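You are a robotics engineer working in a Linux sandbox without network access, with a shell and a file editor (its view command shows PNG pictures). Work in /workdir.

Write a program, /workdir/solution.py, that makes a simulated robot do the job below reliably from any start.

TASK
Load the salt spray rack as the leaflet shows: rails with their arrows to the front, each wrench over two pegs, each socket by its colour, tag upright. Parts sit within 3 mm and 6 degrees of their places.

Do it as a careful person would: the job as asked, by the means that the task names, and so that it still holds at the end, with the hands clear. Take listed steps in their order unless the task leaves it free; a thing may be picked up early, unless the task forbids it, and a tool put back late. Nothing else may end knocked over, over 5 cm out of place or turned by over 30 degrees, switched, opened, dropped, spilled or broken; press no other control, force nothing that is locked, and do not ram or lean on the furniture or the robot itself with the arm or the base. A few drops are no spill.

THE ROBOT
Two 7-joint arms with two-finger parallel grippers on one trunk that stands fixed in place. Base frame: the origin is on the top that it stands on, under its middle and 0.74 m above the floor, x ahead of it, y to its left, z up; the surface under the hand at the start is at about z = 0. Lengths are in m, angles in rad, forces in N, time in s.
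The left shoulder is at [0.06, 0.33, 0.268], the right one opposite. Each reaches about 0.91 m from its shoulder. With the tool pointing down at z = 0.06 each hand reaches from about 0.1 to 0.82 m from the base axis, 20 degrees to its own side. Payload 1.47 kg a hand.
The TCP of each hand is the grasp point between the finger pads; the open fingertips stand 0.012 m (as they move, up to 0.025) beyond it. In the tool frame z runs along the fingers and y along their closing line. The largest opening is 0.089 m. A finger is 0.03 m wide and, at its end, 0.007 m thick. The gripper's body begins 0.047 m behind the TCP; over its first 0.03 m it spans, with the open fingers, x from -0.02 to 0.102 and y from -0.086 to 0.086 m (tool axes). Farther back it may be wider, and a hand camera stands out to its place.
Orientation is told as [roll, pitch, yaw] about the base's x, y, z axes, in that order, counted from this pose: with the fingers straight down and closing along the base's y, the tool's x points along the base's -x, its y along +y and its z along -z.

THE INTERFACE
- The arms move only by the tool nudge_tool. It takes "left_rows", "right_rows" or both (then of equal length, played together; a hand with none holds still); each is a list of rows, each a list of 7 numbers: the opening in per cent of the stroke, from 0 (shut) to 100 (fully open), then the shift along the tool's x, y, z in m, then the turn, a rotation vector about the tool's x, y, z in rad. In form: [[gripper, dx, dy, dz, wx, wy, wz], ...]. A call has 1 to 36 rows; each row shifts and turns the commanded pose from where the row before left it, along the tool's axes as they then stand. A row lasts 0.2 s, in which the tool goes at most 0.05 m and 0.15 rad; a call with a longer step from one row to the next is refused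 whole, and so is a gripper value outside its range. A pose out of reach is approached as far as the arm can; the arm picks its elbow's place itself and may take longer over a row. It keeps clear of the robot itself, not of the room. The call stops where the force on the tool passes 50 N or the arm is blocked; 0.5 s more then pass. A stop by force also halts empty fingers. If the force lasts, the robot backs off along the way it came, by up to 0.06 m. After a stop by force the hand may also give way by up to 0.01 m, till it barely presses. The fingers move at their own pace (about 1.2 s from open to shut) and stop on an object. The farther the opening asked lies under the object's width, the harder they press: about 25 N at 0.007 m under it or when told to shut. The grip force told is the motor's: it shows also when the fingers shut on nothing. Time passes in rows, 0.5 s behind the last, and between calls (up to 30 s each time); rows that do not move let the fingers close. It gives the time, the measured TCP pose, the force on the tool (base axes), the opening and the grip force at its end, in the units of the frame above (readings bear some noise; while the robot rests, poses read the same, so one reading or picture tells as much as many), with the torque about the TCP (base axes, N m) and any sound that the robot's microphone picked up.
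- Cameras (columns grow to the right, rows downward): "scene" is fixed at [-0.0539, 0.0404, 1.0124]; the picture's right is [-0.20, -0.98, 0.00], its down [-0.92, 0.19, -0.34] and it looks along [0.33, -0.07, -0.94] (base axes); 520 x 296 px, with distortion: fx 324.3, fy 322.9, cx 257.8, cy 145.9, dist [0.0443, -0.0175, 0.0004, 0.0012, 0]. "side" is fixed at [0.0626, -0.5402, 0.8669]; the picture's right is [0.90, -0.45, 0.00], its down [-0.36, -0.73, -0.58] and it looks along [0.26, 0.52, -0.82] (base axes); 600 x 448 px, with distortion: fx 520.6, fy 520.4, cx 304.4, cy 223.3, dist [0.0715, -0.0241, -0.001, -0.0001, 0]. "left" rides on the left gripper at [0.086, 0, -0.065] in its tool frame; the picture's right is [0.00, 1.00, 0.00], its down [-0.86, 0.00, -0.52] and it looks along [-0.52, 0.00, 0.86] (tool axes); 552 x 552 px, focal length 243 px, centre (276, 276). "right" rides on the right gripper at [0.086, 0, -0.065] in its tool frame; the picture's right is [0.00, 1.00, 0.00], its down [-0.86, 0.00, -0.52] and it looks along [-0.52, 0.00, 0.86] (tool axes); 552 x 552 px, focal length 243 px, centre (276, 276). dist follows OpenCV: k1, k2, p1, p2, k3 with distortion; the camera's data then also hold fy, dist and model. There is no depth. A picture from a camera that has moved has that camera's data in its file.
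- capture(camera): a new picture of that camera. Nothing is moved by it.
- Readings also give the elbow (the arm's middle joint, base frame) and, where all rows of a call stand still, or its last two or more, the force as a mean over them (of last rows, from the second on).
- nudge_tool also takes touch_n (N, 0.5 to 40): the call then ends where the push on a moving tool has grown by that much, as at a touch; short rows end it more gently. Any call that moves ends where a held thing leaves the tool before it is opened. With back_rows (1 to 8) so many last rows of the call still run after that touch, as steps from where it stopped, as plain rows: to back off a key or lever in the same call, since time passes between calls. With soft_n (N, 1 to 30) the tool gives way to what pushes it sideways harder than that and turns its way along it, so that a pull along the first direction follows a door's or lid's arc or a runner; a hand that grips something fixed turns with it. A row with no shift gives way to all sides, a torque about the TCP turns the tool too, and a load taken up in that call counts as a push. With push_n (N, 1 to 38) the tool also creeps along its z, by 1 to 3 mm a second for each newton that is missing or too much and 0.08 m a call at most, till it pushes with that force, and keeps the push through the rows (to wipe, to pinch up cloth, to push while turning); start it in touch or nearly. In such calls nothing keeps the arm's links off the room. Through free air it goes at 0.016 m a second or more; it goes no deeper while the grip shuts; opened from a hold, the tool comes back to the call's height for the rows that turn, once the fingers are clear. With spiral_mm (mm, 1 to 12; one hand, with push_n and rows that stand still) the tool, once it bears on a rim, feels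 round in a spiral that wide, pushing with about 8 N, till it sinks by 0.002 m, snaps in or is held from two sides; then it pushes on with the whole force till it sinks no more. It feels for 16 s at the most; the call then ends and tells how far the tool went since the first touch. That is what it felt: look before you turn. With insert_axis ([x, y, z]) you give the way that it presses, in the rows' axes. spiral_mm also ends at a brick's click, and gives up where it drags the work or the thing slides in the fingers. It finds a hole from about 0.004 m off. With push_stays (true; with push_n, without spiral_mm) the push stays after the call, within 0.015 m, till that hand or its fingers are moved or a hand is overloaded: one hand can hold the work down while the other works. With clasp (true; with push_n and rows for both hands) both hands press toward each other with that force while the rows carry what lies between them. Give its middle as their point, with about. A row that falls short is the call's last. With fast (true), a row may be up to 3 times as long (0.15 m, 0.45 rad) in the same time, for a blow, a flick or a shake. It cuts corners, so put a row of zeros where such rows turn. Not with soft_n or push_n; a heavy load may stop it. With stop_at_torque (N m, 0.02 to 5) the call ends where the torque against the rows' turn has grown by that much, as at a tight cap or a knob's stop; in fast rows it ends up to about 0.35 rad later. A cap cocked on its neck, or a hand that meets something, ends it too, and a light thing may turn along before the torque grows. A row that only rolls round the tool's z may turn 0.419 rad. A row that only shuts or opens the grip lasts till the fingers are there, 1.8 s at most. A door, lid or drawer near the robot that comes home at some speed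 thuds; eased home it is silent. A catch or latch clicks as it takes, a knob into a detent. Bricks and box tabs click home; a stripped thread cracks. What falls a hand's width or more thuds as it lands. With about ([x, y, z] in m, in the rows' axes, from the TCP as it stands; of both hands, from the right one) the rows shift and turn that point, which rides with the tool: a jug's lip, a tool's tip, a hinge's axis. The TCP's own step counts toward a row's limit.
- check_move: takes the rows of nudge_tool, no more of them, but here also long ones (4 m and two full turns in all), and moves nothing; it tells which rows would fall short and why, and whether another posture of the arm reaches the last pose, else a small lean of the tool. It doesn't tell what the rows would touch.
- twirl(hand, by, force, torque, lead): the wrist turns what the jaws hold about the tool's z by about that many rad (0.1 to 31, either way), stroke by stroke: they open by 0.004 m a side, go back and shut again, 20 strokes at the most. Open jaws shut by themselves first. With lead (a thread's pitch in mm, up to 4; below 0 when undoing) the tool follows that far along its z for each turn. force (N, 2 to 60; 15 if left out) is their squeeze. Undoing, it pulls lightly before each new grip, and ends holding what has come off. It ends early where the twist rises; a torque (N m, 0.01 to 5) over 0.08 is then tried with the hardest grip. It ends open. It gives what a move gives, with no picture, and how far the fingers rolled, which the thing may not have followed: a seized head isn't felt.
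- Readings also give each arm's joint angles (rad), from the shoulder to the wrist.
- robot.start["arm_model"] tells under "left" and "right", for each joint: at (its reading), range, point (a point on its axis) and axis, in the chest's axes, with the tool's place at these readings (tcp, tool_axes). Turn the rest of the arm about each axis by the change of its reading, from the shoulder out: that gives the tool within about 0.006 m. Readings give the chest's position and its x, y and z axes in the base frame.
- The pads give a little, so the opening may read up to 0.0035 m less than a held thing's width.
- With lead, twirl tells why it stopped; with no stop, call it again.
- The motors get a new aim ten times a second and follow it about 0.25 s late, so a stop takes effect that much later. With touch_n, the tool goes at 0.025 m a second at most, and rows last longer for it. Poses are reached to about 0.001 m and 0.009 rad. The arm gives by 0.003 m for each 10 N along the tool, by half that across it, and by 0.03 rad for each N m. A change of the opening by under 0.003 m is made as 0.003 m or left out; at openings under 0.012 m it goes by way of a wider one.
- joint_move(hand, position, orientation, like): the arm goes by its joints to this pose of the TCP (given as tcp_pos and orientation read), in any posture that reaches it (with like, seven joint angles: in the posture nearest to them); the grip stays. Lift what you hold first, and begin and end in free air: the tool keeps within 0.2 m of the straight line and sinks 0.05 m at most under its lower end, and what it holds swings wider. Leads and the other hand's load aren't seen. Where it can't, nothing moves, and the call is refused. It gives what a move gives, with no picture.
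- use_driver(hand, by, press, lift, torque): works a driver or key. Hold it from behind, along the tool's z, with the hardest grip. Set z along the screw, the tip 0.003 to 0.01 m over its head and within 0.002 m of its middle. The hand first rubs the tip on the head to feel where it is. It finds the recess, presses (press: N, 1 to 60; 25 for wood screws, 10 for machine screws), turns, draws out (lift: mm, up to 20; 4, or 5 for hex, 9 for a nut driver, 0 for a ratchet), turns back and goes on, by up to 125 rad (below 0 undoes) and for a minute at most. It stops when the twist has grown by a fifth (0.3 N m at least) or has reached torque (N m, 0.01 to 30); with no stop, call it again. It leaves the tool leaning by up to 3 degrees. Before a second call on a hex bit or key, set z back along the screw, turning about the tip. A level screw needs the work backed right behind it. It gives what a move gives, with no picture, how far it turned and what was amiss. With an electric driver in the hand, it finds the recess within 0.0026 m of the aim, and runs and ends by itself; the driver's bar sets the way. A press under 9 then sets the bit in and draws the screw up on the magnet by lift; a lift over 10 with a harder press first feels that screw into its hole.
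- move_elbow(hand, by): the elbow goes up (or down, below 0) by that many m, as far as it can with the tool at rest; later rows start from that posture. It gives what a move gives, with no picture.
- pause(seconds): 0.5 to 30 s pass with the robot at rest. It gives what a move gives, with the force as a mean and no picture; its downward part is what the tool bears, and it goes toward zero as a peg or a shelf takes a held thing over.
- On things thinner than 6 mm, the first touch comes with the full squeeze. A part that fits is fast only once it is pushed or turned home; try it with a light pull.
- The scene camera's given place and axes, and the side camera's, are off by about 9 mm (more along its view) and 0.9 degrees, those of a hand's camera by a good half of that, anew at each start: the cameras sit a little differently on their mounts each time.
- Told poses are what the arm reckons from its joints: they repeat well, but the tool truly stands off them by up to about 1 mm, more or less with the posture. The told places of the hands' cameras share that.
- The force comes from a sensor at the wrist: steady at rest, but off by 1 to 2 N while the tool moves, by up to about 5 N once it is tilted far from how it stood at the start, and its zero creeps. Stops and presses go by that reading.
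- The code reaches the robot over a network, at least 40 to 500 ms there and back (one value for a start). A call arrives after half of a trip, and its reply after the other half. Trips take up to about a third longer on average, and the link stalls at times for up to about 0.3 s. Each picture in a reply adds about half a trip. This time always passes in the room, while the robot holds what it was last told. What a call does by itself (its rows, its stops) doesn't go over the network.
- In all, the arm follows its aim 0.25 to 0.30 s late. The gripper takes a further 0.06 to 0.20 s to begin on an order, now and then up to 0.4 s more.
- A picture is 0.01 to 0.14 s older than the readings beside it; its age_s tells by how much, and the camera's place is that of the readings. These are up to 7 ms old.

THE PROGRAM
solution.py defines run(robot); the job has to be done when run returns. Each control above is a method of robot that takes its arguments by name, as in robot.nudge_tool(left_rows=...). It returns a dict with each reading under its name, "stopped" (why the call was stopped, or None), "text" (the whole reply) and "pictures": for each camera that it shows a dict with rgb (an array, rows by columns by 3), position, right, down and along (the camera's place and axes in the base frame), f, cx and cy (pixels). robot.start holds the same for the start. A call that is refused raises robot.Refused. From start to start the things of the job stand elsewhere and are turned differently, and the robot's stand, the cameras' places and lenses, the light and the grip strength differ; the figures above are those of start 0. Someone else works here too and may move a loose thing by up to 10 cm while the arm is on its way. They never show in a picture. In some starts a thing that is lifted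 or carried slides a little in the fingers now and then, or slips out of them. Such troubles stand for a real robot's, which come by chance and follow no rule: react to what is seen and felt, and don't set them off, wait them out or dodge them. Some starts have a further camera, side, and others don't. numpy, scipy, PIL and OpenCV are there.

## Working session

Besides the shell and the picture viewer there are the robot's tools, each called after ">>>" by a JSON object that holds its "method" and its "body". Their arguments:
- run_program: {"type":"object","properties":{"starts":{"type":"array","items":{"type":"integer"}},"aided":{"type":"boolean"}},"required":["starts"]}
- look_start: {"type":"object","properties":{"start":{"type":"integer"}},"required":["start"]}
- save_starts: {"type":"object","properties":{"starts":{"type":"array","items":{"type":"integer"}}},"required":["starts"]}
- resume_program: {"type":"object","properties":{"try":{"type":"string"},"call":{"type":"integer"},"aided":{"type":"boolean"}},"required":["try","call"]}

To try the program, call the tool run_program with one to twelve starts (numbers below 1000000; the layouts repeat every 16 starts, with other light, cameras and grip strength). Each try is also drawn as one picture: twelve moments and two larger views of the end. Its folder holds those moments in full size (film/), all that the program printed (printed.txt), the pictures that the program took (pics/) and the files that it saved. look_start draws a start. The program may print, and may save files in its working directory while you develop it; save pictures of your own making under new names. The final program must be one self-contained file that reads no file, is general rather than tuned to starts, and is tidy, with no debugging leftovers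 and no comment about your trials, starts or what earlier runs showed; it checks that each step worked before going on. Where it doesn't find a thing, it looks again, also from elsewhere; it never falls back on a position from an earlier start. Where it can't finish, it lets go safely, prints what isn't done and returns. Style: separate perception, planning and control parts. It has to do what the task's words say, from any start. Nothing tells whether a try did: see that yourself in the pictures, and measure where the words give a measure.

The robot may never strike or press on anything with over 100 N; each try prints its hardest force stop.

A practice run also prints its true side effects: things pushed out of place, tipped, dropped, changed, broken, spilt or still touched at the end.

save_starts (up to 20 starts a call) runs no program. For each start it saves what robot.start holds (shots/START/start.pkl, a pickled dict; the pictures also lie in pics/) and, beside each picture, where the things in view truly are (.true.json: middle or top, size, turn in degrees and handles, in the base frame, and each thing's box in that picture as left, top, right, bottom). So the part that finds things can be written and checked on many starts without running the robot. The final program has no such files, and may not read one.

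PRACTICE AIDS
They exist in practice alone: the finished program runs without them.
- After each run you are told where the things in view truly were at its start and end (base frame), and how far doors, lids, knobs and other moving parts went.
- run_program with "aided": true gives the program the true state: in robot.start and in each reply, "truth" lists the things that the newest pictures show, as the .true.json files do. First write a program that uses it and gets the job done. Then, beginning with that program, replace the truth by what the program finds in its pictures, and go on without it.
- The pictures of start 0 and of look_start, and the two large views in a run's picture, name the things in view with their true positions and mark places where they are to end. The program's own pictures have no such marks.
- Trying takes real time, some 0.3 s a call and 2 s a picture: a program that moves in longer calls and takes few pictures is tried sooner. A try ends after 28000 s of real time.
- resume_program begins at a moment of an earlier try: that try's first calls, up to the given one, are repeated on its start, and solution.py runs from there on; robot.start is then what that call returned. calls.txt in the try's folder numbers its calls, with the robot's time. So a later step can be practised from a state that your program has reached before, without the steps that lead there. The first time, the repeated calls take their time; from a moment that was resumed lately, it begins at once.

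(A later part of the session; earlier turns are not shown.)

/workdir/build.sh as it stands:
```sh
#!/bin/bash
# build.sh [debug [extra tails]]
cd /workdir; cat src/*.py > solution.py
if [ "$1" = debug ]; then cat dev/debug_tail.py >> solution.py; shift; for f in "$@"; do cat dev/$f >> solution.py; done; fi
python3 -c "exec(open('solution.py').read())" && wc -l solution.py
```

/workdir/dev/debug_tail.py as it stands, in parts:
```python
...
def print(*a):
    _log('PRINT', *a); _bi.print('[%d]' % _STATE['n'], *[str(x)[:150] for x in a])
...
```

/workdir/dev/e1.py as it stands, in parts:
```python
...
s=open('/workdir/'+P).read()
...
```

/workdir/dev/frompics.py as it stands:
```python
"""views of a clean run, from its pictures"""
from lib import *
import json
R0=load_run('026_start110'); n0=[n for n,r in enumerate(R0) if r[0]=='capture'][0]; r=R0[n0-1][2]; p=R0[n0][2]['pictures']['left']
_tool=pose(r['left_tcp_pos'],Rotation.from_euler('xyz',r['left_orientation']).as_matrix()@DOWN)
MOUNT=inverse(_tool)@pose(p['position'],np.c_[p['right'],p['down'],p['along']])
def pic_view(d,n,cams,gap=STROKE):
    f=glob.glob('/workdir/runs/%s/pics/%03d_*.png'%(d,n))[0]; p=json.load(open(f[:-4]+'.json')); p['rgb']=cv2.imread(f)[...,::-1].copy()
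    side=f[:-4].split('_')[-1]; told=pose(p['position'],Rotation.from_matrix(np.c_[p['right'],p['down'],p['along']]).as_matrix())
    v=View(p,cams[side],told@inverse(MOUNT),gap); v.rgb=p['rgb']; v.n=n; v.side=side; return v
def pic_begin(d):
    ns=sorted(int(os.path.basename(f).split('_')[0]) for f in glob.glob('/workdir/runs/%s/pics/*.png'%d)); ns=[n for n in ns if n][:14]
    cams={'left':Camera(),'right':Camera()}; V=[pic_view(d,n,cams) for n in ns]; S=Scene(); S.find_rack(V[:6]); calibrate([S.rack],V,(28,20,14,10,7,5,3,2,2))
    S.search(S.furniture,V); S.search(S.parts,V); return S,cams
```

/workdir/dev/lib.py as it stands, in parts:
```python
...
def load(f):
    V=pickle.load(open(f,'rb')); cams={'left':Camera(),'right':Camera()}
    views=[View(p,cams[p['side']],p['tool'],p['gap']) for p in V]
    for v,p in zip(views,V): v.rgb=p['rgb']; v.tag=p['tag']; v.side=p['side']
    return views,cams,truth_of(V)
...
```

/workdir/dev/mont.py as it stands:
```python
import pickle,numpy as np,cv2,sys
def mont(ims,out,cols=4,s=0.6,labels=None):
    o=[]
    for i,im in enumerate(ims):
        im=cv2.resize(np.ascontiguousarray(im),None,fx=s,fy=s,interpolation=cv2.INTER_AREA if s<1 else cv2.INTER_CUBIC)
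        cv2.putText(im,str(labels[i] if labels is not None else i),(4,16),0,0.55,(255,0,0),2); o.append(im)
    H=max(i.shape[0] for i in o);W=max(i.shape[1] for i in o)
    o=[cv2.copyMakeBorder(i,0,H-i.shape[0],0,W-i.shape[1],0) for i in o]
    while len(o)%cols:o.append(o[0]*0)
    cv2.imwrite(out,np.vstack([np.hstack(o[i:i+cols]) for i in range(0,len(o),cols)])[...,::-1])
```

```bash
cd /workdir; ./build.sh debug; awk 'length>120' solution.py | head; cat dev/r154.py; cat dev/debug_tail.py; cat dev/ends036.txt | head -30; cat dev/final_meas.py
```

```text
2206 solution.py
def _d6(a, b, c=(0, 0, 0)): return np.r_[(apply(b, c) - apply(a, c)) / MM, rotvec(b[:3, :3] @ a[:3, :3].T) / DEG].round(2)
        rep = dict(rep); rep['pictures'] = {k: {a: b for a, b in v.items() if a != 'rgb'} for k, v in (rep.get('pictures') or {}).items()}; return rep
            if rep.get('stopped') and 'as was asked' not in rep['stopped']: _log('STOPPED', name, rep['stopped'], [(k, rep[k]) for k in rep if 'wrist_' in k and (k.split('_')[0] + '_rows') in kw])
_wrap(Thing, 'match', lambda r, b, s, place, views, slack, reaches, bl, axes=None: len(views) == 1 and _STATE.get('quiet') != 1 and _log('   match', s.kind.name, '%.2f' % r[0], len(reaches), _d6(place, r[1], s.shape.middle) if axes is None else ('tool', _d6(inverse(axes) @ place, inverse(axes) @ r[1], s.shape.middle))))
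_wrap(Scene, 'search', lambda r, b, s, things, *a, **k: (_q(0), _log('search', [(t.kind.name, 'LOST' if t.lost else ((t.middle / MM).round().astype(int).tolist(), t.pose[:3, 2].round(2).tolist(), 'F' if t.slack is FALLEN else 'R', round(credit(t, a[0], s.others(t, *t.mates)), 2))) for t in things])), lambda *a, **k: _q(1))
_wrap(Job, 'plan', lambda m, b, s, step, parts: _log('plan', m.part.kind.name, m.reach.sign, 'final' if m.final else 'RELAY' if m.grasp.width else 'DRAG', 'w%.0f' % (m.grasp.width / MM), 'cost %.2f gap %.0f' % (m.cost, m.grasp.gap / MM), 'lean %.0f/%.0f' % tuple(angle_between(x[:3, 2], -Z) / DEG for x in (m.pick, m.place)), 'tw %.1f/%.1f' % tuple(m.reach.posture(x)[1] for x in (m.pick, m.place)), m.pick[:3, 3].round(3).tolist()))
_wrap(Hold, '__init__', lambda r, b, s, part, view: _log('picked', part.kind.name, 'gap %.1f' % (s.gap / MM), _v6(s.pose)))
_wrap(Hold, 'update', lambda r, b, s, v: _log('   hold', r, _d6(b, s.pose, s.shape.middle), '%.2f' % (lambda m: m.support() / m.weight.sum())(Match(Body(s.shape, v.tool @ s.pose), v, 2))), lambda s, v: s.pose)
_wrap(Arm, 'try_path', lambda r, b, s, path, stride=0.045, **g: (stride < 0.0016 or r or distance(s.tool, path[-1]) > 0.003) and _log('   path', s.side, 'STOP' if r else '', 'err', _d6(path[-1], s.tool), 'gap %.1f' % (s.gap / MM)))
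    return min((_d6(pose(), inverse(s.scene.rack.pose @ st.place) @ part.pose, part.shape.middle) for st in STEPS if st.kind is part.kind), key=lambda d: np.linalg.norm(d[:3]))
from frompics import *
d='036_start154'
S,cams=pic_begin(d)
for part,step in zip(S.parts[:4],STEPS): part.pose=S.goal(step)
S.steps_left()
rest=[t for t in S.furniture if 'rest' in t.kind.name][0]; P0=rest.pose.copy(); w=S.parts[4]; sw=S.parts[5]; print(w.kind.name,v6(P0))
T=[S.rack,S.tag_holder,*S.furniture,*S.parts]; out=[]
for ns in ((162,164,166),(184,186,188),(206,208,211),(227,229,231),(251,253,255)):
    V=[pic_view(d,n,cams) for n in ns]
    believed=rest.pose; w.lost=True; w.leads=[]
    rest.lost=True; S.search([rest],V,around(P0[:3,3],0.2))
    S.review(V)
    S.search([t for t in S.parts if t.lost],V,around(P0[:3,3],0.25),True)
    print(ns,'rest',v6(rest.pose)-v6(P0),'wrench',v6(w.pose),w.lost,flush=True)
    out.append([(t.pose,t.lost) for t in T])
pickle.dump(out,open('cases/S_154.pk','wb'))


# ---------------- DEBUG TAIL ----------------
import pickle as _pickle, time as _time, traceback as _tb, builtins as _bi
np.set_printoptions(precision=2, suppress=True, linewidth=200)
_LOG = []; _REC = []; _STATE = {'t': 0.0, 'truth': {}, 'n': 0}
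def _log(*a):
    line = '[%d %.1f] ' % (_STATE['n'], _STATE['t']) + ' '.join(str(x) for x in a); _LOG.append(line)
    if _STATE.get('echo'): _bi.print(line)
def print(*a):
    _log('PRINT', *a); _bi.print('[%d]' % _STATE['n'], *[str(x)[:150] for x in a])
def _v6(T): return np.r_[T[:3, 3] / MM, rotvec(T) / DEG].round(2)
def _d6(a, b, c=(0, 0, 0)): return np.r_[(apply(b, c) - apply(a, c)) / MM, rotvec(b[:3, :3] @ a[:3, :3].T) / DEG].round(2)
class _Robot:
    def __init__(s, r): s.r, s.start, s.Refused = r, r.start, r.Refused; _REC.append(('start', {}, s.strip(r.start)))
    def strip(s, rep):
        rep = dict(rep); rep['pictures'] = {k: {a: b for a, b in v.items() if a != 'rgb'} for k, v in (rep.get('pictures') or {}).items()}; return rep
    def __getattr__(s, name):
        def call(**kw):
            _STATE['n'] += 1
            try: rep = getattr(s.r, name)(**kw)
            except s.Refused as e:
                _log('REFUSED', name, e); _REC.append((name, kw, str(e))); raise
            _REC.append((name, kw, s.strip(rep))); _STATE['t'] = rep.get('time_s', _STATE['t'])
            if rep.get('stopped') and 'as was asked' not in rep['stopped']: _log('STOPPED', name, rep['stopped'], [(k, rep[k]) for k in rep if 'wrist_' in k and (k.split('_')[0] + '_rows') in kw])
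            if 'leant' in rep.get('text', ''): print('LEANT', [l for l in rep['text'].splitlines() if 'leant' in l])
            if name == 'check_move' and 'fall short' in rep['text']: _log('CHECK', rep['text'][:400])
            return rep
        return call
def _wrap(cls, name, after=None, before=None):
    f = getattr(cls, name)
    def g(*a, **k):
        b = before(*a, **k) if before else None
        r = f(*a, **k)
        if after: after(r, b, *a, **k)
        return r
    setattr(cls, name, g)
_wrap(Thing, 'match', lambda r, b, s, place, views, slack, reaches, bl, axes=None: len(views) == 1 and _STATE.get('quiet') != 1 and _log('   match', s.kind.name, '%.2f' % r[0], len(reaches), _d6(place, r[1], s.shape.middle) if axes is None else ('tool', _d6(inverse(axes) @ place, inverse(axes) @ r[1], s.shape.middle))))
def _q(v):
    _STATE['quiet'] = v
_wrap(Scene, 'search', lambda r, b, s, things, *a, **k: (_q(0), _log('search', [(t.kind.name, 'LOST' if t.lost else ((t.middle / MM).round().astype(int).tolist(), t.pose[:3, 2].round(2).tolist(), 'F' if t.slack is FALLEN else 'R', round(credit(t, a[0], s.others(t, *t.mates)), 2))) for t in things])), lambda *a, **k: _q(1))
_wrap(Job, 'plan', lambda m, b, s, step, parts: _log('plan', m.part.kind.name, m.reach.sign, 'final' if m.final else 'RELAY' if m.grasp.width else 'DRAG', 'w%.0f' % (m.grasp.width / MM), 'cost %.2f gap %.0f' % (m.cost, m.grasp.gap / MM), 'lean %.0f/%.0f' % tuple(angle_between(x[:3, 2], -Z) / DEG for x in (m.pick, m.place)), 'tw %.1f/%.1f' % tuple(m.reach.posture(x)[1] for x in (m.pick, m.place)), m.pick[:3, 3].round(3).tolist()))
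_wrap(Hold, '__init__', lambda r, b, s, part, view: _log('picked', part.kind.name, 'gap %.1f' % (s.gap / MM), _v6(s.pose)))
_wrap(Hold, 'update', lambda r, b, s, v: _log('   hold', r, _d6(b, s.pose, s.shape.middle), '%.2f' % (lambda m: m.support() / m.weight.sum())(Match(Body(s.shape, v.tool @ s.pose), v, 2))), lambda s, v: s.pose)
_wrap(Hold, 'measure_droop', lambda r, b, s, v: _log('   droop', _d6(b, s.pose)), lambda s, v: s.pose)
_wrap(Arm, 'feel_down', lambda r, b, s: _log('   feel', _d6(b, s.tool)), lambda s: s.tool)
_wrap(Job, 'lower', lambda r, b, s, *a: _log('   lower left %.1f' % (r / MM)))
_wrap(Arm, 'try_path', lambda r, b, s, path, stride=0.045, **g: (stride < 0.0016 or r or distance(s.tool, path[-1]) > 0.003) and _log('   path', s.side, 'STOP' if r else '', 'err', _d6(path[-1], s.tool), 'gap %.1f' % (s.gap / MM)))
_wrap(Arm, 'straighten', lambda r, b, s, *a: _log('straighten', s.side, b, s.joints), lambda s, *a: s.joints)
def _off(s, part):
    return min((_d6(pose(), inverse(s.scene.rack.pose @ st.place) @ part.pose, part.shape.middle) for st in STEPS if st.kind is part.kind), key=lambda d: np.linalg.norm(d[:3]))
_wrap(Job, 'confirm', lambda r, b, s, m: _log('let go', m.part.kind.name, 'LOST' if m.part.lost else _off(s, m.part)))
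_wrap(Job, 'inspect', lambda r, b, s: [_log('inspect', p.kind.name, 'LOST' if p.lost else _off(s, p)) for p in s.scene.parts])
_wrap(Job, 'begin', lambda r, b, s: _log('begin', [_v6(a.camera.correction) for a in s.arms], _v6(s.scene.rack.pose)))
_CASES = []; _J = []
_wrap(Job, '__init__', lambda r, b, s, robot: _J.append(s))
_wrap(Arm, 'look', lambda v, b, s: (setattr(v, 'n', _STATE['n']), setattr(v, 'side', s.side)))
def _case(s, things, views, area=TABLE, fallen=False):
    T = [s.rack, s.tag_holder] + s.furniture + s.parts
    return dict(n=_STATE['n'], poses=[t.pose for t in T], homes=[t.home for t in T], lost=[t.lost for t in T], mates=[[T.index(m) for m in t.mates] for t in T], area=area,
        views=[(v.n, v.side, v.tool, float(v.gap)) for v in views], cams={a.side: (a.camera.correction, list(a.camera.tints)) for a in _J[0].arms}, tools=[a.tool for a in _J[0].arms])
_wrap(Scene, 'search', lambda r, C, s, *a, **k: k.get('fallen') and _CASES.append(dict(C, after=[(t.pose, t.lost, t.slack is FALLEN) for t in [s.rack, s.tag_holder] + s.furniture + s.parts])), _case)
_run = run
def run(robot):
    t0 = _time.process_time()
    try: _run(_Robot(robot))
    except Exception:
        _log(_tb.format_exc()); _bi.print(_tb.format_exc()[-700:])
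    finally:
        _log('cpu %.0f' % (_time.process_time() - t0))
        if not _STATE.get('replay'):
            open('log.txt', 'w').write('\n'.join(_LOG) + '\n'); _pickle.dump(_REC, open('rec.pkl', 'wb')); _pickle.dump(_CASES, open('cases.pkl', 'wb'))
150; .415 .002 -97; .389 .081 .032 -113; .37 -.068 .032 -81; .328 .014 .041 -97; .513 .103 .033 0; .363 .009 .04 -97; .507 .055 .033 0; .397 .005 .04 -97; .502 .008 .033 0; .432 0 .04 -97; .496 -.04 .033 0; .481 -.104 .052 0; .48 -.105 .096 0; .448 .112 .037 -97
151; .342 .012 175; .271 .054 .032 -170; .42 .04 .032 159; .351 .099 .041 175; .447 -.083 .033 0; .348 .065 .04 175; .399 -.078 .033 0; .344 .03 .04 174; .352 -.074 .033 0; .342 -.005 .04 175; .303 -.069 .033 0; .238 -.058 .052 0; .238 -.059 .096 0; .453 -.019 .037 -5
152; .325 -.052 -90; .29 .024 .032 -106; .289 -.126 .032 -74; .237 -.05 .041 -91; .411 .06 .033 0; .272 -.051 .04 -91; .409 .012 .033 0; .308 -.05 .04 -90; .41 -.036 .033 0; .342 -.05 .04 -90; .41 -.085 .033 0; .402 -.151 .052 0; .403 -.151 .096 0; .345 .06 .037 -90
153; .265 -.042 -93; .234 .035 .032 -109; .226 -.115 .032 -77; .178 -.037 .041 -93; .357 .065 .033 0; .212 -.039 .04 -93; .354 .018 .033 0; .248 -.042 .04 -93; .352 -.03 .033 0; .283 -.044 .04 -93; .349 -.078 .033 0; .339 -.144 .052 0; .339 -.144 .096 0; .292 .069 .037 -93
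154; .293 .09 -90; .258 .165 .032 -106; .257 .015 .032 -74; .204 .09 .041 -90; .379 .201 .033 0; .239 .089 .04 -90; .378 .153 .033 0; .274 .09 .04 -91; .378 .105 .033 0; .31 .09 .04 -91; .378 .057 .033 0; .37 -.009 .052 0; .37 -.009 .096 0; .313 .203 .037 -90
155; .415 .003 -88; .377 .077 .032 -104; .383 -.074 .032 -72; .327 0 .041 -87; .496 .118 .033 0; .363 .002 .04 -88; .498 .071 .033 0; .397 .003 .04 -87; .5 .022 .033 0; .433 .003 .04 -87; .502 -.026 .033 0; .497 -.092 .052 0; .498 -.092 .096 0; .43 .116 .037 -88
import sys, numpy as np
# one line per try: start; rack x y yaw; rail1 x y z yaw; rail2; silver wr; silver so; black wr; black so; gold wr; gold so; blue wr; blue so; tube; funnel; tag
c = np.cos(np.radians(15.9))
W = dict(blue=54.7, gold=18.25, black=-18.2, silver=-54.6)
S = dict(silver=0, black=1, gold=2, blue=3)
names = ['rail', 'rail'] + [f'{k} {t}' for k in ('silver', 'black', 'gold', 'blue') for t in ('wrench', 'socket')] + ['tube', 'funnel', 'tag']
for line in open(sys.argv[1]):
    if not line.strip(): continue
    p = [[float(v) for v in s.split()] for s in line.split(';')]
    start, rack = int(p[0][0]), p[1]
    a = np.radians(rack[2]); R = np.array([[np.cos(a), np.sin(a)], [-np.sin(a), np.cos(a)]])
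    worst = (0, ''); wa = (0, ''); wz = (0, '')
    for n, q in zip(names, p[2:]):
        xy = R @ (np.array(q[:2]) - rack[:2]) * 1000
        yaw = (q[3] - rack[2] + 180) % 360 - 180
        if n == 'rail':
            s = np.sign(xy[0]); t = (75.2 * s, -35.55); da = yaw - 15.9 * s; z = .032
        elif 'wrench' in n:
            t = (0, -35.55 + W[n.split()[0]] * c); da = yaw; z = .0403
        elif 'socket' in n:
            t = (-112 + 48 * S[n.split()[0]], 85.2); da = 0; z = .033
        elif n == 'tag':
            t = (-113.3, 20.1); da = (yaw + 90) % 180 - 90; z = .037
        else:
            t = (98.2, 78.3); da = 0; z = .052 if n == 'tube' else .096
        d = np.linalg.norm(xy - t)
        worst = max(worst, (d, n)); wa = max(wa, (abs(da), n)); wz = max(wz, (abs(q[2] - z) * 1000, n))
    print(start, 'worst offset %.1f mm (%s), turn %.1f deg (%s), height %.1f mm (%s)' % (*worst, *wa, *wz))
```

>>> {"method": "run_program", "body": {"starts": [154]}}

```text
start 154: the program ran to its end; ended at 623 s after 309 calls; force stops 0; side effects: none; picture: runs/037_start154/film.png
truly, at the start (base frame, m): rack base middle [0.293, 0.09, 0.017], turned -90.0 degrees; peg rail middle [0.4, 0.291, 0.018], turned -99.0 degrees; peg rail middle [0.471, 0.346, 0.018], turned -85.0 degrees; silver ring wrench middle [0.322, -0.183, 0.017], turned 8.0 degrees; silver test socket middle [0.139, 0.235, 0.019], turned 122.0 degrees; black ring wrench middle [0.311, -0.103, 0.017], turned 8.0 degrees; black test socket middle [0.284, 0.291, 0.019], turned -73.0 degrees; gold ring wrench middle [0.327, -0.222, 0.017], turned 8.0 degrees; gold test socket middle [0.222, 0.302, 0.019], turned 34.0 degrees; blue ring wrench middle [0.316, -0.143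, 0.017], turned 8.0 degrees; blue test socket middle [0.265, 0.357, 0.019], turned -89.0 degrees; collector tube middle [0.338, 0.51, 0.038], turned 160.0 degrees; fog funnel middle [0.155, 0.468, 0.023], turned -14.0 degrees; batch tag middle [0.452, 0.43, 0.029], turned -92.0 degrees; funnel holder middle [0.31, 0.415, 0.012], turned -90.0 degrees; tag holder middle [0.452, 0.43, 0.009], turned -92.0 degrees
truly, at the end (base frame, m): rack base middle [0.293, 0.09, 0.017], turned -90.0 degrees; peg rail middle [0.258, 0.166, 0.032], turned -106.0 degrees; peg rail middle [0.256, 0.015, 0.032], turned -75.0 degrees; silver ring wrench middle [0.205, 0.091, 0.041], turned -91.0 degrees; silver test socket middle [0.378, 0.202, 0.033], turned 142.0 degrees; black ring wrench middle [0.24, 0.09, 0.04], turned -91.0 degrees; black test socket middle [0.379, 0.153, 0.033], turned -87.0 degrees; gold ring wrench middle [0.275, 0.09, 0.04], turned -91.0 degrees; gold test socket middle [0.378, 0.105, 0.033], turned 35.0 degrees; blue ring wrench middle [0.31, 0.091, 0.04], turned -91.0 degrees; blue test socket middle [0.378, 0.057, 0.033], turned -154.0 degrees; collector tube middle [0.37, -0.009, 0.052], turned 176.0 degrees; fog funnel middle [0.37, -0.008, 0.096], turned -10.0 degrees; batch tag middle [0.314, 0.203, 0.037], turned -90.0 degrees; stem thermometer middle [0.287, -0.35, 0.069], turned -90.0 degrees; air pipe middle [0.345, -0.35, 0.077], turned -90.0 degrees
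[309] The rack is loaded.
```

```bash
cd /workdir; grep -n "plan\|PRINT\|search\|inspect" runs/037_start154/log.txt | cut -c1-200 | head -70; sed -n 130,175p runs/036_start154/calls.txt | cut -c1-160
```

```text
3:[33 72.0] search [('leaflet', ([584, 83, 136], [0.01, 0.0, 1.0], 'R', np.float64(0.57))), ('instrument stand', ([347, -349, 70], [-0.0, -0.0, 1.0], 'R', np.float64(0.72))), ('funnel holder', ([310, 
4:[33 72.0] search [('rail', ([401, 292, 18], [-0.01, -0.02, 1.0], 'R', np.float64(0.73))), ('rail', ([471, 347, 18], [-0.0, 0.0, 1.0], 'R', np.float64(0.7))), ('blue wrench', ([317, -143, 17], [-0.0,
6:[33 72.0] plan rail 1 final w22 cost 1.59 gap 35 lean 1/0 tw -0.0/0.4 [0.401, 0.292, 0.036]
10:[37 112.1] plan rail 1 final w22 cost 0.92 gap 35 lean 1/0 tw -0.0/0.4 [0.401, 0.292, 0.037]
26:[54 141.7] plan rail 1 final w22 cost 1.10 gap 35 lean 0/0 tw 0.0/1.3 [0.471, 0.347, 0.036]
30:[57 147.0] plan rail 1 final w22 cost 0.97 gap 35 lean 0/0 tw 0.0/1.3 [0.472, 0.347, 0.037]
46:[74 177.9] plan blue wrench 1 final w8 cost 0.50 gap 21 lean 0/0 tw 1.2/-0.8 [0.317, -0.143, 0.033]
51:[79 187.5] plan blue wrench 1 final w8 cost 0.59 gap 21 lean 0/0 tw 1.2/-0.8 [0.318, -0.142, 0.032]
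68:[99 221.2] plan gold wrench 1 final w10 cost 1.55 gap 23 lean 0/0 tw 1.3/-0.7 [0.328, -0.222, 0.039]
72:[102 227.5] plan gold wrench 1 final w10 cost 1.25 gap 23 lean 1/0 tw 1.3/-0.7 [0.329, -0.222, 0.039]
86:[119 257.9] plan black wrench 1 final w11 cost 1.79 gap 24 lean 2/0 tw 1.2/-0.7 [0.312, -0.104, 0.039]
90:[122 264.4] plan black wrench 1 final w11 cost 1.50 gap 24 lean 2/0 tw 1.2/-0.7 [0.313, -0.103, 0.041]
104:[139 295.6] plan silver wrench 1 final w12 cost 1.59 gap 19 lean 1/0 tw 1.2/-0.6 [0.323, -0.182, 0.034]
108:[142 302.2] plan silver wrench 1 final w12 cost 1.45 gap 19 lean 1/0 tw 1.2/-0.6 [0.324, -0.182, 0.033]
122:[159 333.3] plan silver socket 1 final w25 cost 2.16 gap 38 lean 30/30 tw -0.3/-0.5 [0.139, 0.227, 0.041]
128:[162 339.8] plan silver socket 1 final w25 cost 2.07 gap 38 lean 30/30 tw -0.3/-0.5 [0.139, 0.228, 0.041]
143:[179 371.3] plan black socket 1 final w25 cost 0.85 gap 38 lean 15/15 tw -0.4/-0.5 [0.288, 0.288, 0.043]
149:[182 376.9] plan black socket 1 final w25 cost 0.77 gap 38 lean 15/15 tw -0.5/-0.5 [0.288, 0.288, 0.042]
164:[200 409.7] plan gold socket 1 final w25 cost 1.79 gap 38 lean 15/15 tw 0.0/-0.6 [0.227, 0.301, 0.048]
170:[203 415.9] plan gold socket 1 final w25 cost 1.74 gap 38 lean 15/15 tw -0.2/0.1 [0.233, 0.297, 0.039]
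184:[220 447.2] plan blue socket 1 final w25 cost 0.88 gap 38 lean 16/15 tw -0.4/-0.8 [0.268, 0.356, 0.042]
190:[223 453.4] plan blue socket 1 final w25 cost 0.82 gap 38 lean 15/15 tw -0.5/-0.8 [0.269, 0.356, 0.042]
204:[240 484.0] plan tag 1 final w4 cost 0.43 gap 17 lean 0/0 tw -1.9/-1.1 [0.452, 0.431, 0.053]
206:[243 489.7] plan tag 1 final w4 cost 0.31 gap 17 lean 0/0 tw -1.9/-1.1 [0.452, 0.431, 0.052]
221:[261 519.4] plan tube 1 final w30 cost 0.32 gap 43 lean 0/0 tw -2.1/-0.2 [0.338, 0.511, 0.071]
223:[264 526.3] plan tube 1 final w30 cost 0.31 gap 43 lean 0/0 tw -2.1/-0.5 [0.338, 0.511, 0.071]
238:[282 559.8] plan funnel 1 final w56 cost 1.09 gap 69 lean 15/15 tw -0.1/1.5 [0.157, 0.47, 0.051]
240:[285 568.2] plan funnel 1 final w56 cost 0.75 gap 69 lean 15/15 tw -0.1/1.5 [0.157, 0.47, 0.051]
254:[308 613.0] inspect rail [-0.03  0.51  0.73 -0.04  0.05  0.13]
255:[308 613.0] inspect rail [ 0.04 -0.2   0.48 -0.05 -0.2   0.05]
256:[308 613.0] inspect blue wrench [-0.5   0.47  0.65 -0.75  0.1  -0.36]
257:[308 613.0] inspect gold wrench [ 0.13  0.29  1.04 -0.29  0.11 -0.4 ]
258:[308 613.0] inspect black wrench [ 0.84  0.28  0.35 -0.08 -0.11 -0.22]
259:[308 613.0] inspect silver wrench [-0.47  0.1   0.5  -0.33  0.15 -0.11]
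260:[308 613.0] inspect silver socket [ -0.96  -0.43   0.06  -0.34   0.13 114.91]
261:[308 613.0] inspect black socket [ -0.11   0.68   0.01  -0.16   0.04 123.74]
262:[308 613.0] inspect gold socket [ 0.42  0.6  -0.03  0.21  0.14 65.05]
263:[308 613.0] inspect blue socket [ 0.95  0.71 -0.17 -0.24  0.16 56.82]
264:[308 613.0] inspect tag [   0.07    0.12   -0.29    0.1     0.55 -179.56]
265:[308 613.0] inspect tube [  0.88   0.59   0.18   0.33   0.12 104.99]
266:[308 613.0] inspect funnel [-0.06 -0.21 -0.55 -0.08 -0.08 90.  ]
267:[309 622.7] PRINT The rack is loaded.
130 276.9 s nudge_tool
131 278.3 s nudge_tool
132 279.5 s nudge_tool
133 282.8 s nudge_tool
134 282.9 s capture
135 287.5 s nudge_tool
136 287.6 s capture
137 292.2 s nudge_tool
138 292.4 s capture
139 322.3 s nudge_tool
140 322.4 s capture
141 326.4 s nudge_tool
142 326.5 s capture
143 338.2 s nudge_tool
144 338.4 s check_move
145 344.1 s nudge_tool
146 344.2 s capture
147 353.3 s nudge_tool
148 355.2 s nudge_tool
149 360.0 s nudge_tool
150 361.9 s nudge_tool
151 364.1 s nudge_tool
152 368.6 s nudge_tool
153 368.7 s capture
154 373.2 s nudge_tool
155 373.4 s capture
156 377.9 s nudge_tool
157 378.0 s capture
158 398.1 s nudge_tool
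159 398.2 s capture
160 402.1 s nudge_tool
161 402.2 s capture
162 410.1 s nudge_tool
163 411.9 s joint_move
164 412.1 s check_move
165 415.9 s nudge_tool
166 416.0 s capture
167 425.5 s nudge_tool
168 427.5 s nudge_tool
169 432.3 s nudge_tool
170 434.2 s nudge_tool
171 436.4 s nudge_tool
172 440.4 s nudge_tool
173 440.6 s capture
174 445.1 s nudge_tool
175 445.2 s capture
```

```bash
cd /workdir; sed -n '95,135p' runs/036_start154/log.txt | cut -c1-230; ls dev; cat dev/resume*.py 2>/dev/null | head -60
```

```text
a.py
bl.py
bl2.py
cal.pkl
cal.py
cal2.py
cal3.py
cal4.py
cal5.py
cal6.py
cal95.py
cases
cases.py
cmd.py
col.py
cv.py
d154.py
debug_tail.py
det.py
e.py
e1.py
e2.py
e3.py
e4.py
e5.py
e6.py
ed.py
ends027.txt
ends028.txt
ends034.txt
ends035.txt
ends036.txt
endv.py
final_meas.py
flips.py
fold1.py
fold2.py
fold_pl.py
frompics.py
h.py
inject.py
inject2.py
inject3.py
kin0.py
lf.py
lf2.py
lib.py
m_all.py
m_base.py
m_leaf.py
m_ring.py
m_wr.py
meas.py
mk.py
mont.py
mot.py
o1.txt
o2.txt
ortho.py
ov.py
p2.py
par_all.pkl
par_base.pkl
par_wr.pkl
pl.py
pr.py
pr2.py
pr3.py
prA.pkl
prB.pkl
probeD.pkl
probeF.pkl
probe_tail.py
pv.py
q.py
q2.py
r154.py
replay.py
replay2.py
rk.py
rk2.py
rp.py
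sc.py
scene0.pkl
scene1.pkl
scene10.pkl
scene11.pkl
scene12.pkl
scene13.pkl
scene14.pkl
scene2.pkl
scene3.pkl
scene4.pkl
scene5.pkl
scene6.pkl
scene7.pkl
scene8.pkl
scene9.pkl
snap.py
st.py
st2.py
story.sh
sv.py
sv2.py
t1.py
t10.py
t11.py
t12.py
t2.py
t3.py
t4.py
t5.py
t9.py
tagfaces.py
v122.py
v36.py
w1.py
w2.py
w_cases.py
wrA.pkl
wrB.pkl
wrC.pkl
wrD.pkl
wrE.pkl
wrF.pkl
wr_ev.py
wr_ev2.py
wr_ev3.py
wr_one.py
wr_print.py
wr_rows.pkl
wr_set.pysed: can't read runs/036_start154/log.txt: No such file or directory
```

```bash
cd /workdir; for f in inject3.py frompics.py d154.py; do echo "== $f"; cat dev/$f; done; ls runs/036_start154/pics | tr '\n' ' '; sed -n 1,99p src/60_arm.py
```

```text
== inject3.py

# ---------------- INJECTED DROPS (test only) ----------------
_ODDS = {'rail': 1, 'wrench': 1, 'socket': 1, 'tag': 1, 'tube': 1, 'funnel': 1}
_SKIP = ('wrench', 'rail', 'gold', 'blue')
_ROUTE = 0.1
_put = Job.put
def _put_or_drop(s, move, step):
    if not hasattr(s, 'rng'): s.rng = np.random.default_rng(int(abs(s.scene.rack.pose[0, 3]) * 1e9) % 100000); s.seen = set()
    rng, arm = s.rng, s.arm
    if step in s.seen or (s.seen.add(step) or rng.random() > _ODDS[step.kind.name.split()[-1]]): return _put(s, move, step)
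    if rng.random() < _ROUTE:
        path = Planner(s.scene, s.hold.part).route(arm.reach, arm.aim, raised(s.hold.tool_for(move.goal), HOVER), arm.gap, s.hold.pose)
        arm.follow(path[:rng.integers(1, len(path))]); how = 'route'
    else:
        h = rng.uniform(-0.05, 0.03); arm.follow([raised(arm.aim, h)], 0.02); how = 'lift %.0f' % (h / MM + 80)
    v = np.r_[rng.normal(0, 0.004, 2), 0.006]; w = rng.normal(0, 0.03, 3); a = arm.aim
    _log('DROP', step.name, how, (arm.tool[:3, 3] / MM).round())
    arm.opening = arm.gap + 7 * MM
    arm.nudge([pose(a[:3, 3] + k * v, turn(k * w) @ a[:3, :3]) for k in (1, 2, 3, 3, 3)])
    arm.open_to(0)
    raise Trouble('DROPPED ' + step.name)
Job.put = _put_or_drop
def _load(self):
    tries, inspected = dict.fromkeys(STEPS, 0), False
    while (steps := [s for s in self.scene.steps_left() if tries[s] < 9 and not any(w in s.name for w in _SKIP) and not (s.kind is FUNNEL and tries[STEPS[-2]] >= 9)]) or not inspected:
        try:
            if steps:
                step, inspected = steps[0], False
                tries[step] += 1
                self.do(step)
            else:
                inspected = True
                if not _SKIP: self.inspect()
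        except Trouble as trouble:
            (_log if 'DROPPED' in str(trouble) else print)(f'{trouble}'[:70])
            self.recover()
Job.load = _load
_next = next_move
def next_move(scene, step, parts, hands):
    if not _STATE.get('dragged') and abs(parts[0].pose[2, 2]) < 0.8:
        _STATE['dragged'] = _STATE.get('dragged', 0); m = Planner(scene, parts[0]).drag(hands)
        if m: return m
    return _next(scene, step, parts, hands)
_wrap(Job, 'drag', lambda r, b, s, m: (_STATE.update(dragged=1), _log('PRINT dragged', (m.part.middle / MM).round(), ((m.goal - m.part.pose)[:2, 3] / MM).round())))
== frompics.py
"""views of a clean run, from its pictures"""
from lib import *
import json
R0=load_run('026_start110'); n0=[n for n,r in enumerate(R0) if r[0]=='capture'][0]; r=R0[n0-1][2]; p=R0[n0][2]['pictures']['left']
_tool=pose(r['left_tcp_pos'],Rotation.from_euler('xyz',r['left_orientation']).as_matrix()@DOWN)
MOUNT=inverse(_tool)@pose(p['position'],np.c_[p['right'],p['down'],p['along']])
def pic_view(d,n,cams,gap=STROKE):
    f=glob.glob('/workdir/runs/%s/pics/%03d_*.png'%(d,n))[0]; p=json.load(open(f[:-4]+'.json')); p['rgb']=cv2.imread(f)[...,::-1].copy()
    side=f[:-4].split('_')[-1]; told=pose(p['position'],Rotation.from_matrix(np.c_[p['right'],p['down'],p['along']]).as_matrix())
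    v=View(p,cams[side],told@inverse(MOUNT),gap); v.rgb=p['rgb']; v.n=n; v.side=side; return v
def pic_begin(d):
    ns=sorted(int(os.path.basename(f).split('_')[0]) for f in glob.glob('/workdir/runs/%s/pics/*.png'%d)); ns=[n for n in ns if n][:14]
    cams={'left':Camera(),'right':Camera()}; V=[pic_view(d,n,cams) for n in ns]; S=Scene(); S.find_rack(V[:6]); calibrate([S.rack],V,(28,20,14,10,7,5,3,2,2))
    S.search(S.furniture,V); S.search(S.parts,V); return S,cams
== d154.py
from lib import *
out=pickle.load(open('cases/S_154.pk','rb'))
hands=[(Reach(s),tool_pose((0.3,0.3*Reach(s).sign,0.3),0),0) for s in ('left','right')]
for k,st in enumerate(out):
    S=Scene(); T=[S.rack,S.tag_holder,*S.furniture,*S.parts]
    for t,(p,l) in zip(T,st): t.pose,t.lost=p,l
    S.steps_left(); w=S.parts[4]; w.face_down=True; msg='%d %s'%(k,(w.middle/MM).round())
    for _ in range(3):
        t=time.time(); m=next_move(S,STEPS[4],[w],hands)
        if not m: msg+=' NONE'; break
        kind='drag' if not m.grasp.width else 'fold' if m.fold else 'final' if m.final else 'relay'
        msg+=' | %s %s %s c%.1f %.0fs'%(m.part.kind.name[:5],kind,((m.goal-m.part.pose)[:2,3]/MM).round(),m.cost,time.time()-t); m.part.pose=m.goal
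        if kind in('fold','final'): break
    print(msg,flush=True)
000_left.json 000_left.png 000_right.json 000_right.png 000_scene.json 000_scene.png 000_side.json 000_side.png 008_left.json 008_left.png 011_left.json 011_left.png 013_left.json 013_left.png 016_left.json 016_left.png 018_left.json 018_left.png 021_left.json 021_left.png 024_left.json 024_left.png 026_left.json 026_left.png 029_left.json 029_left.png 033_right.json 033_right.png 036_right.json 036_right.png 039_right.json 039_right.png 041_right.json 041_right.png 044_right.json 044_right.png 049_left.json 049_left.png 052_left.json 052_left.png 056_left.json 056_left.png 061_left.json 061_left.png 064_left.json 064_left.png 070_left.json 070_left.png 073_left.json 073_left.png 076_left.json 076_left.png 080_left.json 080_left.png 085_left.json 085_left.png 087_left.json 087_left.png 093_left.json 093_left.png 099_left.json 099_left.png 101_left.json 101_left.png 106_left.json 106_left.png 111_left.json 111_left.png 113_left.json 113_left.png 119_left.json 119_left.png 122_left.json 122_left.png 125_left.json 125_left.png 129_left.json 129_left.png 134_left.json 134_left.png 136_left.json 136_left.png 142_left.json 142_left.png 145_left.json 145_left.png 147_left.json 147_left.png 152_left.json 152_left.png 162_left.json 162_left.png 164_left.json 164_left.png 166_left.json 166_left.png 169_left.json 169_left.png 171_left.json 171_left.png 176_right.json 176_right.png 184_right.json 184_right.png 186_right.json 186_right.png 188_right.json 188_right.png 191_right.json 191_right.png 193_right.json 193_right.png 198_right.json 198_right.png 206_right.json 206_right.png 208_right.json 208_right.png 211_right.json 211_right.png 214_right.json 214_right.png 216_right.json 216_right.png 219_right.json 219_right.png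 227_right.json 227_right.png 229_right.json 229_right.png 231_right.json 231_right.png 234_right.json 234_right.png 236_right.json 236_right.png 238_right.json 238_right.png 240_right.json 240_right.png 243_right.json 243_right.png 251_right.json 251_right.png 253_right.json 253_right.png 255_right.json 255_right.png 258_right.json 258_right.png 260_right.json 260_right.png 262_right.json 262_right.png 264_right.json 264_right.png 268_left.json 268_left.png 270_left.json 270_left.png 275_left.json 275_left.png 279_left.json 279_left.png 281_left.json 281_left.png 286_left.json 286_left.png 289_left.json 289_left.png 291_left.json 291_left.png 296_left.json 296_left.png 300_left.json 300_left.png 302_left.json 302_left.png 307_left.json 307_left.png 310_left.json 310_left.png 312_left.json 312_left.png 317_left.json 317_left.png 321_left.json 321_left.png 323_left.json 323_left.png 328_left.json 328_left.png 331_left.json 331_left.png 333_left.json 333_left.png 337_left.json 337_left.png 342_left.json 342_left.png 344_left.json 344_left.png 351_left.json 351_left.png 354_left.json 354_left.png 356_left.json 356_left.png 360_left.json 360_left.png 365_left.json 365_left.png 367_left.json 367_left.png 372_left.json 372_left.png 375_left.json 375_left.png 377_left.json 377_left.png 381_left.json 381_left.png 385_left.json 385_left.png 388_left.json 388_left.png 393_left.json 393_left.png 396_left.json 396_left.png 398_left.json 398_left.png 402_left.json 402_left.png 406_left.json 406_left.png 407_left.json 407_left.png 409_left.json 409_left.png 417_left.json 417_left.png 420_left.json 420_left.png 422_left.json 422_left.png 426_left.json 426_left.png 430_left.json 430_left.png 432_left.json 432_left.png 437_left.json 437_left.png 440_left.json 440_left.png 443_left.json 443_left.png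 447_left.json 447_left.png 451_left.json 451_left.png 453_left.json 453_left.png 458_left.json 458_left.png 460_left.json 460_left.png 462_left.json 462_left.png 464_left.json 464_left.png 

# ======================================================================================
# Control 1: one arm
# ======================================================================================

class Trouble(Exception):
    """Something has not worked out; the step is to be tried anew."""


class Arm:
    def __init__(self, robot, side):
        self.robot, self.side, self.reach, self.camera = robot, side, Reach(side), Camera()
        self.opening = STROKE           # as asked; it is 0 while the hand holds a part
        self.read(robot.start)

    def read(self, reply, aim=None):
        """Takes the readings from a reply, and gives the reason why its call was stopped, if any.

        Rows go on from the pose that was last aimed at, which the measured one only comes near to.
        """
        position, orientation, self.gap, self.joints = (
            reply[f'{self.side}_{name}'] for name in ('tcp_pos', 'orientation', 'finger_gap', 'joint angles'))
        self.tool = pose(position, Rotation.from_euler('xyz', orientation).as_matrix() @ DOWN)
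        miss = np.inf if aim is None or reply.get('stopped') else distance(aim, self.tool)
        self.aim = between(aim, self.tool, 0.25 if miss < 1.7 * MM else 0.8) if miss < 8 * MM else self.tool
        return reply.get('stopped')

    @property
    def holds(self):
        return self.opening == 0 and self.gap > 1.2 * MM

    def row(self, here, there):
        step = inverse(here) @ there
        return [float(value) for value in (100 * min(self.opening / STROKE, 1), *step[:3, 3], *rotvec(step))]

    def nudge(self, stations, **guards):
        rows = [*map(self.row, [self.aim, *stations], stations)]
        try:
            reply = self.robot.nudge_tool(**{f'{self.side}_rows': rows}, **guards)
        except self.robot.Refused as refusal:
            raise Trouble(f'a move of the {self.side} hand was refused: {refusal}') from refusal
        return self.read(reply, None if 'push_n' in guards else stations[-1])

    def try_path(self, path, stride=0.045, **guards):
        """Moves the tool through the poses, and gives the reason if it was stopped on the way."""
        stations = []
        for here, there in zip([self.aim, *path], path):
            count = int(max(distance(here, there) / stride, angle_of(inverse(here) @ there) / 0.135)) + 1
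            stations += [between(here, there, (k + 1) / count) for k in range(count)]
        stations += [stations[-1]] * 2
        for first in range(0, len(stations), 36):
            stopped = self.nudge(stations[first:first + 36], **guards)
            if self.opening == 0 and not self.holds:
                raise Trouble(f'the part has slipped out of the {self.side} hand')
            if stopped:
                return stopped

    def feel_down(self):
        """Presses the held part down on the rim that it has met, and feels round until it goes in."""
        self.try_path([self.aim], push_n=8, spiral_mm=4, insert_axis=[*map(float, -self.aim[2, :3])])

    def follow(self, path, stride=0.045, **guards):
        if stopped := self.try_path(path, stride, **guards):
            raise Trouble(f'the {self.side} hand was stopped: {stopped}')

    def rise(self, height, stride):
        self.follow([raised(self.aim, height)], stride)

    def open_to(self, opening):
        self.opening = opening
        self.nudge([self.aim])

    def can_follow(self, path):
        stations = [self.aim, *path[::len(path) // 30 + 1], path[-1]]
        try:
            reply = self.robot.check_move(**{f'{self.side}_rows': [*map(self.row, stations, stations[1:])]})
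        except self.robot.Refused:
            return True
        return 'fall short' not in reply['text']

    @property
    def askew(self):
        """Whether the elbow has wandered far out of the upright plane through shoulder and hand."""
        return abs(self.joints[2]) > 0.9 or abs(self.joints[4]) > 0.9

    def straighten(self, position, twist):
        """Goes through free air to a pose with the tool upright, and puts the elbow up in its plane."""
        _, azimuth = self.reach.polar(position)
        like = [-self.reach.sign * azimuth, -0.4, 0, 2.1, 0, 1.45, self.reach.sign * twist]
        try:
            self.read(self.robot.joint_move(hand=self.side, position=[*map(float, position)], like=[*map(float, like)],
                                            orientation=[0, 0, float(wrap(azimuth + np.pi + twist))]))
        except self.robot.Refused:
            self.follow(self.reach.arc(self.aim, self.reach.tool(position, azimuth, twist)))

    def look(self):
        picture = self.robot.capture(camera=self.side)['pictures'][self.side]
        return View(picture, self.camera, self.tool, self.gap)
```

```bash
cd /workdir; grep capture runs/036_start154/calls.txt | awk '{printf "%s ", $1}' | cut -c1-900; echo; ls runs/036_start154; cat runs/036_start154/printed.txt; cat dev/lib.py; python3 -c "
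import json
for n in ('152_left','162_left','164_left','176_right'): print(json.load(open('runs/036_start154/pics/%s.json'%n)))"
```

```text
6 8 10 12 14 16 18 20 22 25 27 29 31 33 37 39 43 47 49 54 57 59 63 67 69 74 79 81 85 89 91 96 99 101 105 109 111 116 119 121 125 134 136 138 140 142 146 153 155 157 159 161 166 173 175 177 179 181 184 191 193 195 197 199 201 203 206 213 215 217 219 221 223 225 229 231 235 239 241 246 249 251 255 259 261 266 269 271 275 279 281 286 289 291 295 299 301 308 311 313 317 321 323 328 331 333 337 341 343 348 351 353 357 361 362 364 371 374 376 380 384 386 391 394 396 400 404 406 411 413 415 417 

calls.txt
film
film.png
pics
printed.txt
solution.py
Trying again: the part has slipped out of the left hand.
The rack is loaded.
import sys,pickle,glob,time,os; sys.path.insert(0,'/workdir/dev')
for _f in sorted(glob.glob('/workdir/src/*.py')): exec(compile(open(_f).read(),_f,'exec'))
from mont import mont
np.set_printoptions(precision=3,suppress=True,linewidth=170)
SURVEYS=sorted(glob.glob('/workdir/runs/01[01]_*/V.pkl'),key=lambda f:int(f.split('start')[1].split('/')[0])%16)
def truth_of(V):
    T={}
    for p in V:
        for t in p['truth'] or []: T[(t['name'],tuple(t['centre']))]=t
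    return list(T.values())
def true_pose(t):
    z=0
    if 'wrench' in t['name'] and 'ring' in t['name']: z=0.0165
    if t['name']=='batch tag': z=0.006
    return flat_pose(*t['centre'][:2],z,t['yaw']*DEG)
def load(f):
    V=pickle.load(open(f,'rb')); cams={'left':Camera(),'right':Camera()}
    views=[View(p,cams[p['side']],p['tool'],p['gap']) for p in V]
    for v,p in zip(views,V): v.rgb=p['rgb']; v.tag=p['tag']; v.side=p['side']
    return views,cams,truth_of(V)
def overlay(view,bodies,z=2,box=None,blockers=None,mask=False):
    im=np.clip(view.rgb if hasattr(view,'rgb') else view.image,0,255).astype('u1').copy()
    if mask: im[view.free==0]=im[view.free==0]//2+(0,0,100)
    im=cv2.resize(im,None,fx=z,fy=z,interpolation=cv2.INTER_CUBIC); U=[]
    for b in bodies:
        m=Match(b,view,2,[o for o in (blockers if blockers is not None else bodies) if o is not b])
        if not m.size: continue
        uv=(view.project(m.points)+.5)*z-.5; U.append(uv)
        s=(m.strength*np.exp(-0.5*(m.offsets/0.9)**2)).max(1)
        for u,g in zip(uv,s): cv2.circle(im,(int(u[0]*16),int(u[1]*16)),12,(0,255,0) if g>0.4 else (255,0,255),-1,cv2.LINE_AA,4)
    if box=='auto' and U:
        U=np.vstack(U); a=np.maximum(U.min(0)-25,0).astype(int); b=(U.max(0)+25).astype(int); return im[a[1]:b[1],a[0]:b[0]]
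    if box is not None and box!='auto': return im[box[1]*z:box[3]*z,box[0]*z:box[2]*z]
    return im
def v6(T): return np.r_[T[:3,3]/MM,rotvec(T)/DEG].round(2)
def loadcal(f):
    views,cams,T=load(f); c,b=pickle.load(open('/workdir/dev/cal.pkl','rb'))[f]
    for k in cams: cams[k].correction=c[k]
    for v in views: v.mask_hand()
    return views,cams,T,b
def load_run(d):
    """records of a debug run, with rgb attached to the captures"""
    d=d if d.startswith('/') else '/workdir/runs/'+d
    R=pickle.load(open(d+'/rec.pkl','rb')); files=sorted((f for f in glob.glob(d+'/pics/*.png') if not os.path.basename(f).startswith('000')),key=lambda f:int(os.path.basename(f).split('_')[0]))
    caps=[r for r in R if r[0]=='capture']
    for r,f in zip(caps,files):
        p=r[2]['pictures'][r[1]['camera']]; p['file']=f
    return R
def rgb_of(R,n):
    p=R[n][2]['pictures'][R[n][1]['camera']]
    if 'rgb' not in p: p['rgb']=cv2.imread(p['file'])[...,::-1].copy()
    return p['rgb']
def crops(R,ns,out,box=(150,170,400,420),s=2,cols=2):
    mont([rgb_of(R,n)[box[1]:box[3],box[0]:box[2]] for n in ns],out,cols,s,ns)
_RUNS={}
def load_case(name):
    C=pickle.load(open('/workdir/dev/cases/%s.pkl'%name,'rb'))
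    if C['run'] not in _RUNS: _RUNS[C['run']]=load_run(C['run'])
    R=_RUNS[C['run']]; S=Scene(); T=[S.rack,S.tag_holder]+S.furniture+S.parts
    for t,p,l,m in zip(T,C['poses'],C['lost'],C['mates']): t.pose,t.lost,t.mates=p,l,[T[k] for k in m]
    cams={k:Camera(c,list(t)) for k,(c,t) in C['cams'].items()}; views=[]
    for n,side,tool,gap in C['views']:
        rgb=rgb_of(R,n); v=View(R[n][2]['pictures'][side],cams[side],tool,float(gap)); v.rgb=rgb; v.n=n; views.append(v)
    return S,views,C['area']
def case_scene(name,after=False):
    """scene of a case with homes; after=True: as the run's search left it"""
    C=pickle.load(open('/workdir/dev/cases/%s.pkl'%name,'rb')); S=Scene(); T=[S.rack,S.tag_holder]+S.furniture+S.parts
    for t,p,l,m,h in zip(T,C['poses'],C['lost'],C['mates'],C.get('homes',C['poses'])): t.pose,t.lost,t.mates,t.home=p,l,[T[k] for k in m],h
    was=[t for t in T if t.lost]
    if after:
        for t,(p,l,f) in zip(T,C['after']):
            if t.lost and not l: t.fallen=True
            t.pose,t.lost,t.slack=p,l,FALLEN if f else RESTING
    return S,C,was
def load_case(name,after=False):
    S,C,was=case_scene(name,after)
    if C['run'] not in _RUNS: _RUNS.clear(); _RUNS[C['run']]=load_run(C['run'])
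    R=_RUNS[C['run']]; S.was=was
    cams={k:Camera(c,list(t)) for k,(c,t) in C['cams'].items()}; views=[]
    for n,side,tool,gap in C['views']:
        rgb=rgb_of(R,n); v=View(R[n][2]['pictures'][side],cams[side],tool,float(gap)); v.rgb=rgb; v.n=n; views.append(v)
    return S,views,C['area']
def case_names(pat='0*'):
    return sorted((os.path.basename(f)[:-4] for f in glob.glob('/workdir/dev/cases/%s.pkl'%pat)),key=lambda s:(s.rsplit('_',1)[0],int(s.rsplit('_',1)[1])))
{'position': [0.3991, -0.0938, 0.1067], 'right': [0.1342, -0.9903, -0.0354], 'down': [-0.8562, -0.1339, 0.499], 'along': [-0.499, -0.0367, -0.8659], 'f': 243.2, 'cx': 276.0, 'cy': 276.0, 'age_s': 0.032}
{'position': [0.3403, -0.0274, 0.2443], 'right': [0.7713, -0.6364, 0.0001], 'down': [-0.5446, -0.66, 0.5175], 'along': [-0.3293, -0.3992, -0.8557], 'f': 243.2, 'cx': 276.0, 'cy': 276.0, 'age_s': 0.03}
{'position': [0.3348, -0.1115, 0.2448], 'right': [-0.8509, -0.5253, 0.003], 'down': [-0.4488, 0.7299, 0.5157], 'along': [-0.273, 0.4374, -0.8568], 'f': 243.2, 'cx': 276.0, 'cy': 276.0, 'age_s': 0.023}
{'position': [0.4068, -0.0444, 0.1532], 'right': [0.0429, -0.9575, 0.2852], 'down': [-0.6856, 0.1795, 0.7054], 'along': [-0.7267, -0.2258, -0.6488], 'f': 243.2, 'cx': 276.0, 'cy': 276.0, 'age_s': 0.026}
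```

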